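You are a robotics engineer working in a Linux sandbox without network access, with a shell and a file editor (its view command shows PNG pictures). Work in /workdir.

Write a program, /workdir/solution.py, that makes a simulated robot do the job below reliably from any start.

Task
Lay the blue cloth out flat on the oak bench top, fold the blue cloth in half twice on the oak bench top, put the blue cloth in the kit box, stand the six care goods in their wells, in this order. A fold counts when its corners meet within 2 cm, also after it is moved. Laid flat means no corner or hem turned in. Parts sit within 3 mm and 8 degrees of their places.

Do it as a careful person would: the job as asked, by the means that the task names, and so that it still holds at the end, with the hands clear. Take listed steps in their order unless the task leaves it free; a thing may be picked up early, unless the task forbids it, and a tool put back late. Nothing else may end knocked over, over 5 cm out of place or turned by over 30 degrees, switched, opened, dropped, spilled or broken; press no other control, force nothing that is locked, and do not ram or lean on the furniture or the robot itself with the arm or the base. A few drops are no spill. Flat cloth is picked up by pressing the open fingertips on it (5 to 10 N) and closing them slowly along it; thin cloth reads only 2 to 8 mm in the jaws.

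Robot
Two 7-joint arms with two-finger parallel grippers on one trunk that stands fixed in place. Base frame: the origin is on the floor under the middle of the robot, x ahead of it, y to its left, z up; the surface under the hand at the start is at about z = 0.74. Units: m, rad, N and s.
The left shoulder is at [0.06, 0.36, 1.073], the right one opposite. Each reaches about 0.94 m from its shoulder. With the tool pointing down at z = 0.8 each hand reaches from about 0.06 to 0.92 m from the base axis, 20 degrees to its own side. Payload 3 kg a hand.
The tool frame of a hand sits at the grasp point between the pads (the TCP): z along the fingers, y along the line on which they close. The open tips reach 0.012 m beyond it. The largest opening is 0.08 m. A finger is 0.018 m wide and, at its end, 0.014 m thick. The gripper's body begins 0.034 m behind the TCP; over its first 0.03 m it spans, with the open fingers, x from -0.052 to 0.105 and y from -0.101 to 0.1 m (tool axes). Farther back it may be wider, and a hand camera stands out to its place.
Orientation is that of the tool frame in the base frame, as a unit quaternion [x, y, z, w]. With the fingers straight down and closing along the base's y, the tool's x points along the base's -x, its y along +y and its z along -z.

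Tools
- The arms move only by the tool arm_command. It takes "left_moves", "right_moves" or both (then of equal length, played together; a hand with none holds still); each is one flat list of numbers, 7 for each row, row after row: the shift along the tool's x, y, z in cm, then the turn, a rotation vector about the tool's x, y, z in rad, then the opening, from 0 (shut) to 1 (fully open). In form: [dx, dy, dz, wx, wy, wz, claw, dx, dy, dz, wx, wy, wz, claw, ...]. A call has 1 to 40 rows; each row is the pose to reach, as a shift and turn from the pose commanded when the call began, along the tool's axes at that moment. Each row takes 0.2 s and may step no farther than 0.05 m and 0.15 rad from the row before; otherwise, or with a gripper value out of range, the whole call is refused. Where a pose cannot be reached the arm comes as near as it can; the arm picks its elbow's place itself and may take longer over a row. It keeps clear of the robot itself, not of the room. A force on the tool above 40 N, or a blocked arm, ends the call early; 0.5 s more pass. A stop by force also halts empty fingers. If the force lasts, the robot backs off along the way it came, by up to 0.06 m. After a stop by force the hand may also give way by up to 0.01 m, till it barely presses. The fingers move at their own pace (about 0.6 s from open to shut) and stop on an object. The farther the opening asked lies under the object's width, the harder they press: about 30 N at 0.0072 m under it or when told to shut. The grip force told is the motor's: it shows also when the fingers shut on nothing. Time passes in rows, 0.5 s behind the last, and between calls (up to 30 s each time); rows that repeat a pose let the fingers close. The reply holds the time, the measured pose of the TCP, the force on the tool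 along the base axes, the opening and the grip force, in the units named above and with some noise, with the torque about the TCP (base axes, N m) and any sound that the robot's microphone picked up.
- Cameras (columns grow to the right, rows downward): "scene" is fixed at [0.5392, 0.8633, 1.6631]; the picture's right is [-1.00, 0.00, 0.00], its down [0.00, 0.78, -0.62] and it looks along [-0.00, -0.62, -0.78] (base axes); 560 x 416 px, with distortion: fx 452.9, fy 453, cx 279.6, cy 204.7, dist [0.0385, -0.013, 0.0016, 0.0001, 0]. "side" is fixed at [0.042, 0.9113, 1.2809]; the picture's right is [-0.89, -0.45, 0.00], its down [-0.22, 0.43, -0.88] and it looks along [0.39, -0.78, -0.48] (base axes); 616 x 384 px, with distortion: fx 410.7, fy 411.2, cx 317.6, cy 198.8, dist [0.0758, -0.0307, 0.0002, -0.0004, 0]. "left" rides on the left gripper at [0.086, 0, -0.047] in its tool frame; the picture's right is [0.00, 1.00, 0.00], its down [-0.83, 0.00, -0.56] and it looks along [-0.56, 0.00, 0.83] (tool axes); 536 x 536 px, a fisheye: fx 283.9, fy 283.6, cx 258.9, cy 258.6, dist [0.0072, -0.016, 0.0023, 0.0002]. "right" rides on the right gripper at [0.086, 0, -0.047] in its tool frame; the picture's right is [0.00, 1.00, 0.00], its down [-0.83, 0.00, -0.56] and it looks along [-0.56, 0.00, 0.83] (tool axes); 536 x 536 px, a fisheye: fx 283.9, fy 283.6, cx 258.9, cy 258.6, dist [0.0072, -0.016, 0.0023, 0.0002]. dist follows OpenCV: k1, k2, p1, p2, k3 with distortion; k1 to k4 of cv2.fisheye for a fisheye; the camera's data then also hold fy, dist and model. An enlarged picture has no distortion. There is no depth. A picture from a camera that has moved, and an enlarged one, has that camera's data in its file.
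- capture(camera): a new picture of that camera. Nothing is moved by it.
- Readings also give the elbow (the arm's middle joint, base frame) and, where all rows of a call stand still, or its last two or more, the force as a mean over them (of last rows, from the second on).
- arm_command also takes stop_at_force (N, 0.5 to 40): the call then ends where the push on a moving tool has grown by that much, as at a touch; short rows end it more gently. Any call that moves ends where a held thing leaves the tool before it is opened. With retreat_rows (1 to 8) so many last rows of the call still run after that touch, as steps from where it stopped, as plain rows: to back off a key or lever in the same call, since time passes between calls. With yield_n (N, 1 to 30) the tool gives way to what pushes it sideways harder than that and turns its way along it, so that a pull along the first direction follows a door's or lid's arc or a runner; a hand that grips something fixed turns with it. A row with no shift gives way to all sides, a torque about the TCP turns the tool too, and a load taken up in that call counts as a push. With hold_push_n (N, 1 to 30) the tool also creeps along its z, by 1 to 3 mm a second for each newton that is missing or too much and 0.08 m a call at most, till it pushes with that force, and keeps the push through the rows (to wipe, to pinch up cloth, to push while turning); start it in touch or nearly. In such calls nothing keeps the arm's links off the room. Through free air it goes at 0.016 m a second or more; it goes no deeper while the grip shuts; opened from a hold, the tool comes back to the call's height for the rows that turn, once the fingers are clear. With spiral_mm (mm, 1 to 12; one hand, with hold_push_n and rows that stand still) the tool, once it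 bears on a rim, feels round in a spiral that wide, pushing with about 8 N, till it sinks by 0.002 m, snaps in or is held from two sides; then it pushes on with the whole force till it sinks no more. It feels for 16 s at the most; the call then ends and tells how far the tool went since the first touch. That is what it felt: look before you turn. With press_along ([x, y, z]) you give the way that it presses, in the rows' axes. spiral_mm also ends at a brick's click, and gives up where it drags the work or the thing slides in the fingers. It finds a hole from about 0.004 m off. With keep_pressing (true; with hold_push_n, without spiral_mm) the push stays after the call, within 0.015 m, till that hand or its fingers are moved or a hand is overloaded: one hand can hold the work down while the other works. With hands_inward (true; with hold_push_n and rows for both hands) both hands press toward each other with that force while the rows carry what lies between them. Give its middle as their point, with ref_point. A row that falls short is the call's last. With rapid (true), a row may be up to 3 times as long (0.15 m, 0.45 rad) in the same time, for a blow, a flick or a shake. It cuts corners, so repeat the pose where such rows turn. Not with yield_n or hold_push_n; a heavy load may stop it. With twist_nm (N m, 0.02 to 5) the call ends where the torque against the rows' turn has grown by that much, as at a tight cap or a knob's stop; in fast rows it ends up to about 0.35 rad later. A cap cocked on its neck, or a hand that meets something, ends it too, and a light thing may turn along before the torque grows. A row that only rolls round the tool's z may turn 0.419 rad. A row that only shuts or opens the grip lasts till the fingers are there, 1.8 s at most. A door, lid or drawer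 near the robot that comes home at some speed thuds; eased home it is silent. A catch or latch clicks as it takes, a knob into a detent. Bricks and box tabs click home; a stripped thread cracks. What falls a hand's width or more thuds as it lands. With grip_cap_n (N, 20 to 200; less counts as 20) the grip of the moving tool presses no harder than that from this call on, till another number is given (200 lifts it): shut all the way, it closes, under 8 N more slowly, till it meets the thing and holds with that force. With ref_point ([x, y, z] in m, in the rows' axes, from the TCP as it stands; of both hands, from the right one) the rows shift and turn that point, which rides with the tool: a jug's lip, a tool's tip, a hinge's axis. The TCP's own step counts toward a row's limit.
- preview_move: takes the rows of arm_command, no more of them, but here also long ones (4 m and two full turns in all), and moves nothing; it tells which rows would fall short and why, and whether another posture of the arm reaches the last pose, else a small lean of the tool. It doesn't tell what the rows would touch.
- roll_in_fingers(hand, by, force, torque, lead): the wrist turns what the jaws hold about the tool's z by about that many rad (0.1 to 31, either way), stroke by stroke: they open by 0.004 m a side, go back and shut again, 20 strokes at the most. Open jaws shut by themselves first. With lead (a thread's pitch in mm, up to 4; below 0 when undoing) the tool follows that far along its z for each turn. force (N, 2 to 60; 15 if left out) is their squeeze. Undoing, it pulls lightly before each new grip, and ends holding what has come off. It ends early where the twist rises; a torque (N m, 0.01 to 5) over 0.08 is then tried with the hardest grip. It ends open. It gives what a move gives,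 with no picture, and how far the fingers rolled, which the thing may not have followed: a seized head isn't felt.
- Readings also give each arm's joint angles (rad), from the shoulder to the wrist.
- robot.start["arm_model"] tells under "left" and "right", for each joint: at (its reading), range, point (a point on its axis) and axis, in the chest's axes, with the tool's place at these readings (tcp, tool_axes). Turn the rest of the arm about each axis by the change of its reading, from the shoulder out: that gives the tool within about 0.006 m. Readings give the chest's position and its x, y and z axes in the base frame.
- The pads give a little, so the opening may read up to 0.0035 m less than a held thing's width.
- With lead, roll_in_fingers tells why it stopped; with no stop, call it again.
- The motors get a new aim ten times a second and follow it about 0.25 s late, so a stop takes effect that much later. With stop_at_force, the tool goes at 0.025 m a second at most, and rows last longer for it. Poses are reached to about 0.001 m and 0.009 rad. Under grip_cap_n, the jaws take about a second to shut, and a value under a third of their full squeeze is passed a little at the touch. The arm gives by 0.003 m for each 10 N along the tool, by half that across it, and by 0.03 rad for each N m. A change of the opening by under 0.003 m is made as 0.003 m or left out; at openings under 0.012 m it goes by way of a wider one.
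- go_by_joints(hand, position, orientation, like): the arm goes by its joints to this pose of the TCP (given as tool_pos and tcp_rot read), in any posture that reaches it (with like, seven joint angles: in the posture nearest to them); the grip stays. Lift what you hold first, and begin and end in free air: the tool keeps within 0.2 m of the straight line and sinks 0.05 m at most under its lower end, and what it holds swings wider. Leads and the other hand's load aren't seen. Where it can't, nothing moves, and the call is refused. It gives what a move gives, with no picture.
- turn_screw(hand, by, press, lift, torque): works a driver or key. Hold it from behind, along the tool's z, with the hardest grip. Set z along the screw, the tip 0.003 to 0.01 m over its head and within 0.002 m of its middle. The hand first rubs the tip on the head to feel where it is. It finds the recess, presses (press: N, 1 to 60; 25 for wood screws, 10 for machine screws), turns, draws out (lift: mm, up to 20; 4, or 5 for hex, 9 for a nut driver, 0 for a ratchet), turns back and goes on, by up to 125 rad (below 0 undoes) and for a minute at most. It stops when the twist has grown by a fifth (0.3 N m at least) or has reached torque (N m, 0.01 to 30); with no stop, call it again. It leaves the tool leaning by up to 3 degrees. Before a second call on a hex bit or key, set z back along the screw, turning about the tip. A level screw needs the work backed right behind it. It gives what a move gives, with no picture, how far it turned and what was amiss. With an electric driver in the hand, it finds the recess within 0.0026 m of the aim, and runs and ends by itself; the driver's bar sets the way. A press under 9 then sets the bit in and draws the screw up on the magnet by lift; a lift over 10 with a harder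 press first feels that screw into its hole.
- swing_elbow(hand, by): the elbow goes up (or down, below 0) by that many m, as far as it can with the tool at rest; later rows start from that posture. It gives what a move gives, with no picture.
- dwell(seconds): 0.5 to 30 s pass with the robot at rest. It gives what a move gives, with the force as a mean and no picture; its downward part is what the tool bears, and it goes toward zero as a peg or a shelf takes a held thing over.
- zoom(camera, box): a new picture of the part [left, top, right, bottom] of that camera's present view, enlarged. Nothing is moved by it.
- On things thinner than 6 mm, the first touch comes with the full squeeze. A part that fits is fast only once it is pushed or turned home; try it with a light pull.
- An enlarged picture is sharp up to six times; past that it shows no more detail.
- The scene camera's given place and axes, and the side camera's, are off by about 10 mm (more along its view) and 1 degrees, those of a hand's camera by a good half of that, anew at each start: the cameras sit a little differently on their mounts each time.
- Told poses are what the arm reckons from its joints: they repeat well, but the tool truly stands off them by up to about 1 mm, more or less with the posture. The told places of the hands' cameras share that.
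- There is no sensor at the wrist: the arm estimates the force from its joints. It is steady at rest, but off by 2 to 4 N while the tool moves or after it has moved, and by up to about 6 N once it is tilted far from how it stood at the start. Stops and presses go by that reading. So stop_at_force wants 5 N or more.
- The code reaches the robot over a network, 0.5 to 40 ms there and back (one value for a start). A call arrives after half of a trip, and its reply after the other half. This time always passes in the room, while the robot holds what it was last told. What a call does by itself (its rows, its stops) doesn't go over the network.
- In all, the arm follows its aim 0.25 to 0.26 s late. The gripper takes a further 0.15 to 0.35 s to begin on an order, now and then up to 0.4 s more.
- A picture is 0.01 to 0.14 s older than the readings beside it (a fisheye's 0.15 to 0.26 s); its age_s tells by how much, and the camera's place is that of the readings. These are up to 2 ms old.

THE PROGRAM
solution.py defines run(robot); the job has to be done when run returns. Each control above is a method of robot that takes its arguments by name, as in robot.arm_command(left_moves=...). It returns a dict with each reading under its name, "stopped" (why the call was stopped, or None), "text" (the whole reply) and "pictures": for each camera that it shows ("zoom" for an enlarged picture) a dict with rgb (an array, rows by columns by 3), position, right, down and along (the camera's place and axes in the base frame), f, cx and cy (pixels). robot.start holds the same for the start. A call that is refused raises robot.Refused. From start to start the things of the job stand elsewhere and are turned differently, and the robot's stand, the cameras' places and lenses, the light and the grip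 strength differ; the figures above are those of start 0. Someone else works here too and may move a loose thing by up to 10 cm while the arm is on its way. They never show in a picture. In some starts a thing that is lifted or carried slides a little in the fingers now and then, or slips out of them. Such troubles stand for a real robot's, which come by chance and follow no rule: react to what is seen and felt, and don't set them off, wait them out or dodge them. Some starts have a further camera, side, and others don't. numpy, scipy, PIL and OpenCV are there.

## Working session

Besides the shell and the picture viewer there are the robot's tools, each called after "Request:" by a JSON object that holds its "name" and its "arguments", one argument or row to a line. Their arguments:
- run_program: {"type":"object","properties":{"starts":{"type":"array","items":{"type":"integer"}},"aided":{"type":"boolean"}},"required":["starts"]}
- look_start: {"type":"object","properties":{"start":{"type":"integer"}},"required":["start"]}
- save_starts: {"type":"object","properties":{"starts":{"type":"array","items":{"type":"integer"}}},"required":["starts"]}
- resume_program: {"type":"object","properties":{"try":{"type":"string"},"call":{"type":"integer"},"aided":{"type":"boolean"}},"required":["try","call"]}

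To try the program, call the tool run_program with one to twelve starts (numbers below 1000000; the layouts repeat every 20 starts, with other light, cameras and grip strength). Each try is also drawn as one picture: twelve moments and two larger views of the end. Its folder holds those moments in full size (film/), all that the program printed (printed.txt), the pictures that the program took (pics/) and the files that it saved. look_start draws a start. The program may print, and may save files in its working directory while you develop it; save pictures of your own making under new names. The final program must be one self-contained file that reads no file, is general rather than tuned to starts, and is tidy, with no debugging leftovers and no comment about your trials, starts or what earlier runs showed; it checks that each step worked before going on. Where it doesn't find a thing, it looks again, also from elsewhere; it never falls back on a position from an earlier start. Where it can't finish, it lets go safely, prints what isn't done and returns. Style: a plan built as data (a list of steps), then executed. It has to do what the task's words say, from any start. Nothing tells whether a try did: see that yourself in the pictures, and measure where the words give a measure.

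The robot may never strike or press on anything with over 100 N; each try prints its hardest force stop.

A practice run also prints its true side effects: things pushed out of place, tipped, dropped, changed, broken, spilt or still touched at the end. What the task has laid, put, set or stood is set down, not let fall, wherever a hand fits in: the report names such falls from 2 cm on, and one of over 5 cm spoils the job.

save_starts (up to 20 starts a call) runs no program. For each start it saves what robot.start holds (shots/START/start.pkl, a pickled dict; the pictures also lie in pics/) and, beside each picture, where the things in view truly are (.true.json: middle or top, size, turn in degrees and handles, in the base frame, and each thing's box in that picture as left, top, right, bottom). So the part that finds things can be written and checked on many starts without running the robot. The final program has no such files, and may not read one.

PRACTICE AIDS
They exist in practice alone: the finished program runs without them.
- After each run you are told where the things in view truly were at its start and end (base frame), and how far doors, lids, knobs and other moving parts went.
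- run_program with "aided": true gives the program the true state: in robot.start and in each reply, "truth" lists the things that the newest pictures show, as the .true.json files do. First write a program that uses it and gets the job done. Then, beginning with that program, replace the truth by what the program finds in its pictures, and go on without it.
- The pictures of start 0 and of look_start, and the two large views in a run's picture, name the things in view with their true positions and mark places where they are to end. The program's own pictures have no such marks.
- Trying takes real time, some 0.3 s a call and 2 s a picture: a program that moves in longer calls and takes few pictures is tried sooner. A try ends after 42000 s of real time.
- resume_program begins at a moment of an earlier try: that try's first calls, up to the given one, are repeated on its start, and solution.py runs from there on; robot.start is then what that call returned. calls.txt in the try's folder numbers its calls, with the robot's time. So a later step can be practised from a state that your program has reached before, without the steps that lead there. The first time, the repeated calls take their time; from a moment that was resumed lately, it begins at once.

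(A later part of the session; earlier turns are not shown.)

```bash
cd /workdir && wc -l src/*.py && cat src/g_cloth.py
```

```text
  391 src/a_core.py
   63 src/b_bench.py
  220 src/c_find.py
  127 src/d_shape.py
  191 src/e_room.py
  324 src/f_goods.py
  448 src/g_cloth.py
   59 src/h_plan.py
 1823 total


# ---------------------------------------------------------------- handling the cloth

# heights of the fingertips over the bench: short of the cloth, just clear of one layer, bearing on it
HOVER, SKIM, PRESS = 0.006, 0.0032, 0.001
PINCH_GAP = 0.044
GATHER_FORCE = 20
SWINGS = (0, -0.4, 0.4, -0.8, 0.8)
STILL = np.zeros(2)


class Cloth:
    """Looks at the cloth, pinches it and lets it go."""

    def __init__(self, arms, room):
        self.arms, self.room = arms, room
        self.shape = None
        self.shunned = []           # hands and places at which a pinch has just failed

    def outline_in(self, view, grain=0.001):
        room = self.room
        low, high = room.edges[[0, 2]] + 0.003, room.edges[[1, 3]] - 0.003
        plan = view.plan(low, high, BENCH_Z + 0.002, grain)
        blue = ((warmth(plan) < -0.02) & (plan[..., 1] > plan[..., 0])).astype(np.uint8)
        box = room.bay + turned([(-0.11, -0.11), (-0.11, 0.11), (0.22, 0.11), (0.22, -0.11)], room.box_heading())
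        in_box = cv2.fillConvexPoly(np.zeros_like(blue), np.int32((box - low)[:, ::-1] / grain), 1)
        blue &= (in_box == 0) | (plan[..., 1] > 1.28 * plan[..., 0] + 3)
        found = outlines(cv2.morphologyEx(blue, cv2.MORPH_OPEN, np.ones((3, 3))), low, grain)
        outline, area = max(found, key=lambda f: f[1], default=(None, 0.0))
        return Shape(outline) if area > 0.004 else None

    def aside(self, hand):
        """Where a hand waits while the other one works on the cloth."""
        return Pose(0.58, self.room.work[1] + 0.44 * SIDE[hand], 0.96, -SIDE[hand] * np.pi / 2)

    def see(self, around=None):
        """Finds the cloth's outline from above; looks from elsewhere if it is not under the camera."""
        work = self.room.work
        if around is None:
            around = work if self.shape else work + [0, 0.15]
        for shift in ((0, 0), (0, 0.25), (0, -0.25), (0.15, 0.1), (-0.1, 0.1)):
            above = {h: view_pose(h, around - [0, 0.02 * SIDE[h]], -SIDE[h] * np.pi / 2, 0.38, 0.45) for h in HANDS}
            hand, other = sorted(HANDS, key=lambda h: norm(camera_place(above[h])[:2] - around) + 0.015 * SIDE[h])
            self.shape = self.outline_in(self.arms.look_from(hand, {other: self.aside(other), hand: above[hand]}))
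            if self.shape and norm(self.shape.middle - around) < 0.13:
                return self.shape
            around = self.shape.middle if self.shape else work + shift
        raise Trouble("the cloth is not to be seen")

    def pinch_poses(self, hand, xy, ridge, gap, swings=(0,)):
        """Poses that pinch up a ridge of about this heading at xy, the plainest first, with their cost."""
        middle, options = middle_yaw(hand, xy), []
        cramped = 4 * max(0.42 - norm(xy - SHOULDER[hand][:2]), 0.0)
        shunned = any(h == hand and norm(xy - place) < 0.01 for h, place in self.shunned)
        for flip, swing, pitch in product((0, np.pi), swings, (0, -0.15, 0.15, -0.3, 0.3, 0.45)):
            pose = over_bench(pitched(xy, 0, wrap(ridge + flip + swing, middle), pitch, gap), HOVER)
            if in_reach(hand, pose) and self.room.clearance(pose) > 0.004 and not shunned:
                options.append((cramped + 0.5 * abs(swing) + abs(pitch) + 0.03 * abs(pose.yaw - middle), pose))
        return sorted(options)

    def pinch_one(self, hand, *spot):
        options = self.pinch_poses(hand, *spot)
        if not options:
            raise Trouble(f"the {hand} hand cannot reach the cloth")
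        return {hand: options[0][1]}

    def pinch_pair(self, spots, swings=(0,), turn=0.0):
        """The cost of poses for both hands that leave room between the arms, and the poses (None if there are none)."""
        options = [[(cost, pose, arm_balls(hand, pose)) for cost, pose in self.pinch_poses(hand, *spot, swings)
                    if abs(pose.yaw + turn - middle_yaw(hand, self.room.work + [0, 0.12 * SIDE[hand]])) < 2.3]
                   for hand, spot in zip(HANDS, spots)]
        for left, right in sorted(product(*options), key=lambda pair: pair[0][0] + pair[1][0]):
            if room_between(left[2], right[2]) > 0.029:
                return left[0] + right[0], dict(left=left[1], right=right[1])
        return np.inf, None

    def come_down(self, poses, level=PRESS):
        """Brings the fingertips down to this level, two hands from outside; an idle hand steps aside."""
        if not poses:
            raise Trouble("the hands cannot both reach the cloth")
        arms = self.arms
        self.shunned += [(h, xy_of(p)) for h, p in poses.items()]
        ways = {h: arms.route(h, self.aside(h)) for h in HANDS}
        for hand, pose in poses.items():
            outside, above = (within_reach(hand, shifted(pose, by, 0.09)) for by in (apart(poses, hand), (0, 0)))
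            ways[hand] = arms.route(hand, outside._replace(z=CLEAR_Z)) + [above, over_bench(pose, 0.018)]
        arms.go(ways)
        self.settle(poses, np.linspace(level + 0.006, level, 5))

    def settle(self, poses, levels):
        """Lowers the fingertips level by level: a press that begins in free air, or fast, would bounce."""
        self.arms.move({h: [over_bench(p, level) for level in levels] for h, p in poses.items()})

    def rub(self, slides, gap, rows, force, lead=2, rest=2):
        """Presses on the cloth while each hand slides that far and its fingers go to this gap."""
        poses = {h: self.arms.pose(h) for h in slides}
        self.arms.move({h: [shifted(p, slides[h] * k)._replace(gap=p.gap + (gap - p.gap) * k) for k in np.linspace(0, 1, rows)]
                        for h, p in poses.items()}, lead=lead, rest=rest, hold_push_n=force)

    def pinch(self, poses, drifts=None, force=7, level=PRESS):
        """Presses the open fingertips on the cloth and shuts them slowly, drifting so that no hem is strained."""
        self.come_down(poses, level)
        self.rub(drifts or dict.fromkeys(poses, STILL), 0.0, 9, force, rest=6)
        self.lift(poses, 0.03)
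        self.check_hold(poses)

    def gather(self, poses):
        """Pushes up an arch of cloth and shuts the fingers on it once they are off the bench, so that it stays upright."""
        self.come_down(poses)
        self.rub(dict.fromkeys(poses, STILL), 0.028, 7, GATHER_FORCE, lead=6, rest=4)
        self.lift(poses, 0.016, step=0.006, rest=1)
        self.arms.set_gap(poses, 0.0)

    def ungather(self, poses):
        """Lets the arch down again and draws it flat."""
        self.arms.set_gap(poses, 0.026)
        self.settle({h: p._replace(gap=0.026) for h, p in poses.items()}, (0.013, 0.008, 0.006, 0.004, 0.0025, PRESS))
        self.rub(dict.fromkeys(poses, STILL), FULL_GAP, 4, GATHER_FORCE, lead=6, rest=4)
        self.ease_off(poses, 0.008)

    def lift(self, hands, height, **options):
        self.arms.move({h: [shifted(self.arms.pose(h), (0, 0), height)] for h in hands}, **options)

    def check_hold(self, hands):
        if min(map(self.arms.gap, hands)) < 0.0007:
            raise Trouble("the cloth is not in the fingers")
        self.shunned = []

    def press_and_slide(self, slides, gap):
        """Irons the cloth under the hands while they slide and their fingers open; then takes them off it."""
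        self.settle({h: self.arms.pose(h) for h in slides}, (SKIM, 0.002, PRESS))
        self.rub(slides, gap, 6, 6)
        self.ease_off(slides, 0.0035)

    def ease_off(self, hands, height):
        """Takes the push away slowly, or the cloth would snap back."""
        self.lift(hands, height, step=height / 6)
        self.rise(hands)

    def rise(self, hands):
        poses = {h: self.arms.pose(h) for h in hands}
        self.arms.go({h: [within_reach(h, shifted(p, by, dz)) for by, dz in (((0, 0), 0.05), (apart(poses, h), 0.09))]
                      for h, p in poses.items()}, step=0.025)
        self.shunned = []

    def carry(self, poses, stations, width=None):
        """The ways of one hand, or of two as a pair, through stations (middle, height over the bench, turn so far)."""
        ways = {hand: [] for hand in poses}
        for (middle, height, turn), (hand, pose) in product(stations, poses.items()):
            offset = xy_of(pose) - middle_of(poses)
            xy = middle + turned(offset * width / 2 / norm(offset) if width else offset, turn)
            moved = Pose(*xy, BENCH_Z + height, pose.yaw + turn, *turned(pose[4:6], turn), 0.0)
            ways[hand].append(within_reach(hand, moved))
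        return ways

    def let_go(self):
        """Lowers the cloth if it hangs from a hand, opens the fingers and takes the hands away."""
        arms = self.arms
        holding = [h for h in HANDS if arms.asked_gap[h] == 0 and arms.gap(h) > 0.0007]
        if holding:
            arms.move({h: [within_reach(h, arms.pose(h)._replace(z=min(arms.pose(h).z, BENCH_Z + 0.05)))] for h in holding})
            arms.set_gap(holding, 0.04)
        arms.part_hands()


def over_bench(pose, level):
    """The pose at the height that leaves its fingertips this far over the bench."""
    lean = norm(np.array(pose[4:6]))
    return pose._replace(z=BENCH_Z + level + TIP * np.cos(lean) + 0.009 * np.sin(lean))


def middle_of(poses):
    return np.mean([xy_of(pose) for pose in poses.values()], axis=0)


def apart(poses, hand):
    """A step away from the other hand, if there is one: the longer, the closer they are."""
    offset = xy_of(poses[hand]) - middle_of(poses)
    return (len(poses) - 1) * np.clip(0.15 - norm(offset), 0.02, 0.09) * unit(heading(offset))


# ---------------------------------------------------------------- spreading the cloth

GIVE_UP = 3000                  # s on the robot's clock, after which the cloth is not laid out anew


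class Spreader:
    """Works on the cloth until it lies flat."""

    def __init__(self, cloth):
        self.cloth, self.arms, self.room = cloth, cloth.arms, cloth.room
        self.begin()

    def begin(self):
        self.held = []              # the places at which the cloth was last let go
        self.over = False           # whether it was turned over then, which leaves the held hem turned in
        self.ironed = []            # the directions in which it was ironed since
        self.skimmed = []           # the turned-in tips that were skimmed since
        self.largest = 0.0          # the share of its area that has shown at best
        self.stalls = 0             # how often in a row that has not grown

    def spread(self):
        self.begin()
        while self.arms.clock() < GIVE_UP:
            try:
                shape = self.cloth.see()
                if len(self.ironed) >= 2 and shape.is_flat(0.011 + 0.001 * len(self.ironed)):
                    return
                ends = self.next_stroke(shape)
                if ends:
                    self.stroke(ends)
                else:
                    self.rehang(shape)
            except Trouble as trouble:
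                print("while spreading the cloth:", trouble)
                self.cloth.let_go()
        raise Trouble("the cloth does not lie flat")

    def next_stroke(self, shape):
        """The two opposite tips to stroke next, or None if stroking will not help."""
        def may_yield(tip):
            return tip.short > BLUNT and all(tip.short < old.short - 0.004 or norm(tip.xy - old.xy) > 0.07
                                             for old in self.skimmed)

        def urge(ends):
            across = ends[0].xy - ends[1].xy
            times = sum(abs(across @ way) > 0.25 for way in self.ironed)
            return (times == 0) - norm(across) - 0.008 * times

        if not shape.lies_open():
            return None
        diagonals = [shape.tips()[first::2] for first in (0, 1)]
        if shape.flaps():
            return next((ends for ends in diagonals if any(map(may_yield, ends))), None)
        if shape.is_nearly_square() and norm(shape.sides[0]) > CLOTH_SIDE - 0.012 and not self.over and len(self.ironed) < 4:
            return max(diagonals, key=urge)
        return None

    def stroke(self, ends):
        """Skims two opposite tips outward. If neither is turned in, it irons them and draws their diagonal straight."""
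        cloth = self.cloth
        flaps = [tip for tip in ends if tip.short > BLUNT]
        tips = dict(zip(HANDS, sorted(ends, key=lambda tip: -tip.xy[1])))
        across = tips["left"].xy - tips["right"].xy
        outward = {h: SIDE[h] * across / norm(across) for h in HANDS}
        depth = {h: max(0.055, 2 * tip.short + 0.022) for h, tip in tips.items()}
        self.skimmed += flaps
        self.ironed += [] if flaps else [outward["left"]]
        poses = cloth.pinch_pair([(tips[h].xy - depth[h] * outward[h], heading(across), 0.0) for h in HANDS], SWINGS)[1]
        cloth.come_down(poses, SKIM)
        beyond = 0.012 if flaps else -0.014
        self.arms.move({h: [over_bench(shifted(p, (depth[h] + beyond) * outward[h]), SKIM)] for h, p in poses.items()},
                       step=0.008)
        if flaps:
            cloth.rise(poses)
        else:
            slack = np.clip(CLOTH_SIDE * np.sqrt(2) - 0.002 - norm(across), 0.002, 0.08)
            cloth.press_and_slide({h: slack / 2 * outward[h] for h in HANDS}, 0.0)

    def rehang(self, shape):
        """Hangs the cloth by two corners and lays it down; the other way up if a hanging corner stayed turned under."""
        self.stalls = 0 if shape.share > self.largest + 0.04 else self.stalls + 1
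        self.largest, self.ironed, self.skimmed = max(self.largest, shape.share), [], []
        tucks = [tip.xy for tip in shape.flaps() if self.held and norm(tip.xy - self.held).min() > 0.15]
        over = bool(tucks) and not self.over
        if over:
            avoid, dislike = tucks, 1.5
        else:
            avoid, dislike = self.held, 3.0 if self.over else 0.9 * (shape.share > 0.56)
        stuck = self.stalls >= (4 if shape.share < 0.7 else 9)
        poses = not stuck and self.best_pair(shape, avoid, dislike, deep=shape.share < 0.65 and self.stalls % 2)
        if poses:
            self.stretch_and_lay(shape, poses, over)
            self.held, self.over = [xy_of(self.arms.pose(hand)) for hand in HANDS], over
        else:
            self.begin()
            self.tow(shape, aloft=stuck)

    def best_pair(self, shape, avoid, dislike, deep):
        """The poses for the two vertices most worth holding, or None. One place to avoid costs `dislike`, two far more."""
        def merit_of(a, b):
            avoided = sum(any(norm(vertex.xy - xy) < 0.08 for xy in avoid) for vertex in (a, b))
            return pair_merit(shape, a, b) - dislike * avoided - 3 * (avoided == 2)

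        pairs = [(merit_of(a, b), a, b) for a, b in permutations(shape.vertices, 2)
                 if norm(a.xy - b.xy) > 0.13 and abs(wrap(heading(a.xy - b.xy) - np.pi / 2)) < 1.62]
        best = (max((pair[0] for pair in pairs), default=0) - 1.5 - (dislike + 0.5) * len(avoid), None)
        for merit, a, b in sorted(pairs, key=lambda pair: -pair[0]):
            if merit < best[0]:
                break
            spots = [spot_at(a, deep), spot_at(b, deep)]
            turn = wrap(np.pi / 2 - heading(spots[0][0] - spots[1][0]))
            cost, poses = self.cloth.pinch_pair(spots, SWINGS, turn)
            best = max(best, (merit - 0.8 * cost - 0.25 * abs(turn), poses), key=lambda option: option[0])
        return best[1]

    def tow(self, shape, aloft):
        """Drags the cloth to the work square; from the box's side, or if it is there already, it goes through the air."""
        cloth, work = self.cloth, self.room.work
        way = work - shape.middle
        hand = "right" if way[1] > 0.12 else "left"
        aloft = aloft or hand == "right" or norm(way) < 0.05
        ahead = shape.points[np.argmax((shape.points - shape.middle) @ way
                                       - 3 * np.abs(cross(shape.points - shape.middle, way)))]
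        xy = shape.middle + (0.6 if aloft or shape.share > 0.4 else 0.1) * (ahead - shape.middle)
        poses = cloth.pinch_one(hand, xy, heading(way), 0.05, (0, -0.5, 0.5, -1.0, 1.0))
        cloth.pinch(poses)
        if aloft:
            stations = [(xy, 0.30, 0), (work + [0.13, 0], 0.28, 0), (work - [0.11, 0], 0.03, 0)]
        else:
            stations = [(xy + way, 0.045, 0), (xy + way, 0.03, 0)]
        self.arms.go(cloth.carry(poses, stations), within=0.04)
        self.arms.set_gap([hand], 0.05)

    def stretch_and_lay(self, shape, poses, over):
        """Hangs the cloth from both hands, draws it taut and lays it down behind them, the other way up if `over`."""
        arms, cloth = self.arms, self.cloth
        across = xy_of(poses["left"]) - xy_of(poses["right"])
        turn = wrap(np.pi / 2 - heading(across))
        way = np.array([np.sign(cross(across, shape.middle - middle_of(poses))) * (-1 if over else 1), 0])
        give = {h: SIDE[h] * PINCH_GAP / 2 * abs(cross(unit(p.yaw), across)) / norm(across) for h, p in poses.items()}
        cloth.pinch(poses, {h: -give[h] * across / norm(across) * (norm(across) > 0.2) for h in HANDS})
        middle, end = middle_of(poses), self.room.work + way * (CLOTH_SIDE / 2 - 0.03)
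        start = np.minimum(end - 0.33 * way + [0, 0.02], 0.80)
        arms.go(cloth.carry(poses, [(middle + (start - middle) * k ** 2, 0.10 + 0.21 * k ** 0.5, turn * k)
                                    for k in np.linspace(0.1, 1, 5)], arms.span()), within=0.04)
        arms.move(cloth.carry(poses, [(start, 0.31, turn)], 0.35), step=0.005, stop_at_force=6)
        width = arms.span() - 0.005
        end[1] += max(0.0, width - 0.245) * 0.7
        slope = ((0, 0.29), (0.35, 0.235), (0.92, 0.035), (1, 0.03 if over else TIP + HOVER))
        arms.go(cloth.carry(poses, [(start + (end - start) * k, height, turn) for k, height in slope], width), step=0.035)
        if over:
            arms.set_gap(HANDS, PINCH_GAP)
            cloth.rise(HANDS)
        else:
            cloth.press_and_slide({h: 0.015 * way + [0, give[h]] for h in HANDS}, PINCH_GAP)


def spot_at(vertex, deep):
    """Where to pinch a vertex of the outline, the heading of the ridge, and the opening. A deep pinch takes one layer."""
    inset = 0.055 if deep else np.clip(0.027 / np.tan(vertex.angle / 2), 0.02, 0.035)
    return vertex.xy + inset * unit(vertex.inward), vertex.inward, PINCH_GAP


# ---------------------------------------------------------------- folding the cloth and putting it away

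GATHER_OFFSETS = (-0.03, -0.02, 0.03, -0.035, 0.0)      # along the oblong's middle line, in the order to try them
FOUR_LAYERS = 0.0028            # what the jaws read at least when they hold both plies
SCOOP_GAP = 0.034
SCOOP_DEPTH = 0.022             # of the finger that stands on the pack, from the pack's edge
TO_THE_RIGHT = np.array([0.0, -1.0])


def scoop_spot(shape, facing):
    """Where open fingers stand astride the pack's edge that faces this way, and that edge's own outward direction."""
    a, b = sorted((corner.xy for corner in shape.corners), key=lambda xy: xy @ facing)[2:]
    middle, way = (a + b) / 2, unit(wrap(heading(a - b) + np.pi / 2, heading(facing), np.pi))
    edge = shape.points[np.abs(cross(shape.points - middle, way)) < 0.01]
    return middle + way * (((edge - middle) @ way).max() - SCOOP_DEPTH + SCOOP_GAP / 2), way


class Folder:
    """Folds the flat cloth twice and draws it into the box."""

    def __init__(self, cloth):
        self.cloth, self.arms, self.room = cloth, cloth.arms, cloth.room

    def hang_and_lay(self, poses, turn, end, way, sweep, height):
        """Lifts the cloth by a fold until both halves hang, and lays them down together, the fold leading."""
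        arms, cloth = self.arms, self.cloth
        start = end - way * sweep
        arms.go(cloth.carry(poses, [(middle_of(poses), 0.17, 0), (start, 0.17, turn)]), step=0.025, rest=2)
        cloth.check_hold(poses)
        arms.go(cloth.carry(poses, [(start, height, turn), (end - 0.13 * way, 0.105, turn),
                                    (end - 0.015 * way, 0.03, turn), (end, 0.021, turn)]), step=0.025)

    def fold_first(self):
        """Pinches the middle line near both hems and lays the halves down towards the robot."""
        arms, cloth, way = self.arms, self.cloth, unit(np.pi)
        centre, lines = cloth.shape.middle_lines()
        line = max(lines, key=lambda line: abs(line[1]))
        line = line * np.sign(line[1]) * (1 - PINCH_GAP / norm(line))
        poses = cloth.pinch_pair([(centre + SIDE[h] * line / 2, heading(line), PINCH_GAP) for h in HANDS])[1]
        cloth.pinch(poses)
        self.hang_and_lay(poses, np.pi / 2 - heading(line), self.room.work + 0.085 * way, way, 0.26, 0.15)
        arms.set_gap(poses, 0.03)
        arms.go({h: [within_reach(h, shifted(arms.pose(h), way * 0.03, 0.02))] for h in poses}, step=0.02)
        cloth.rise(poses)
        self.check_halves()

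    def check_halves(self):
        if not self.cloth.see().is_oblong(CLOTH_SIDE / 2, CLOTH_SIDE, 0.012):
            raise Trouble("the halves do not lie on each other")

    def fold_second(self):
        """Gathers both plies on the oblong's middle line, and lays its halves down beside the box, the fold towards it."""
        arms, cloth, bay = self.arms, self.cloth, self.room.bay
        for offset in GATHER_OFFSETS:
            centre, lines = cloth.shape.middle_lines()
            ridge = wrap(heading(min(lines, key=norm)), 0, np.pi)
            poses = cloth.pinch_one("left", centre + offset * unit(ridge), ridge, FULL_GAP)
            cloth.gather(poses)
            if arms.gap("left") >= FOUR_LAYERS or offset == GATHER_OFFSETS[-1]:
                break
            cloth.ungather(poses)
            self.check_halves()
        cloth.check_hold(poses)
        end = np.array([bay[0] + offset, max(bay[1] + BAY_SIDE / 2 + 0.08, 0.0)])
        self.hang_and_lay(poses, -ridge, end, TO_THE_RIGHT, 0.29, 0.16)
        arms.set_gap(poses, 0.02)
        cloth.rise(poses)
        if not cloth.see(end - 0.06 * TO_THE_RIGHT).is_pack(0.0085 + self.leeway()):
            raise Trouble("the quarters do not lie on each other")

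    def leeway(self):
        """The checks ask for less once there is little time left to begin anew."""
        return np.interp(self.arms.clock(), (GIVE_UP - 900, GIVE_UP - 300), (0.0, 0.004))

    def stow(self):
        """Scoops up the pack's fold with the right hand and draws the pack over the rim into the box."""
        arms, cloth, room = self.arms, self.cloth, self.room
        room.look_at_box()
        into = unit(room.box_heading())
        xy, way = scoop_spot(cloth.shape, into)
        turn = wrap(heading(into) - heading(way))
        stations = [(xy + 0.015 * way, 0.055, 0)] + [
            (room.bay + into * along, height, turn)
            for along, height in ((-0.11, 0.067), (-0.02, 0.067), (0.045, 0.028), (0.062, 0.023))]
        options = [(min(room.goods_clearance(p) for p in cloth.carry({"right": pose}, stations)["right"]), cost, pose)
                   for cost, pose in cloth.pinch_poses("right", xy, heading(way) + np.pi / 2, SCOOP_GAP)]
        if not options:
            raise Trouble("the right hand cannot reach the pack")
        poses = {"right": min(options, key=lambda option: option[1] - 50 * min(option[0], 0.015))[2]}
        cloth.pinch(poses, {"right": -way * SCOOP_GAP / 2}, force=6, level=PRESS + 0.004)
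        arms.go(cloth.carry(poses, stations), step=0.02)
        arms.set_gap(poses, 0.024)
        cloth.rise(poses)
        room.look_at_box()
        self.check_stowed()

    def check_stowed(self, within=0.013):
        room = self.room
        shape = self.cloth.see(room.bay)
        if np.abs(turned(shape.points - room.bay, -room.box_heading())).max() > BAY_SIDE / 2:
            raise Trouble("the cloth is not inside the box")
        if not shape.is_pack(within + self.leeway()):
            raise Trouble("the cloth has not stayed folded")
```

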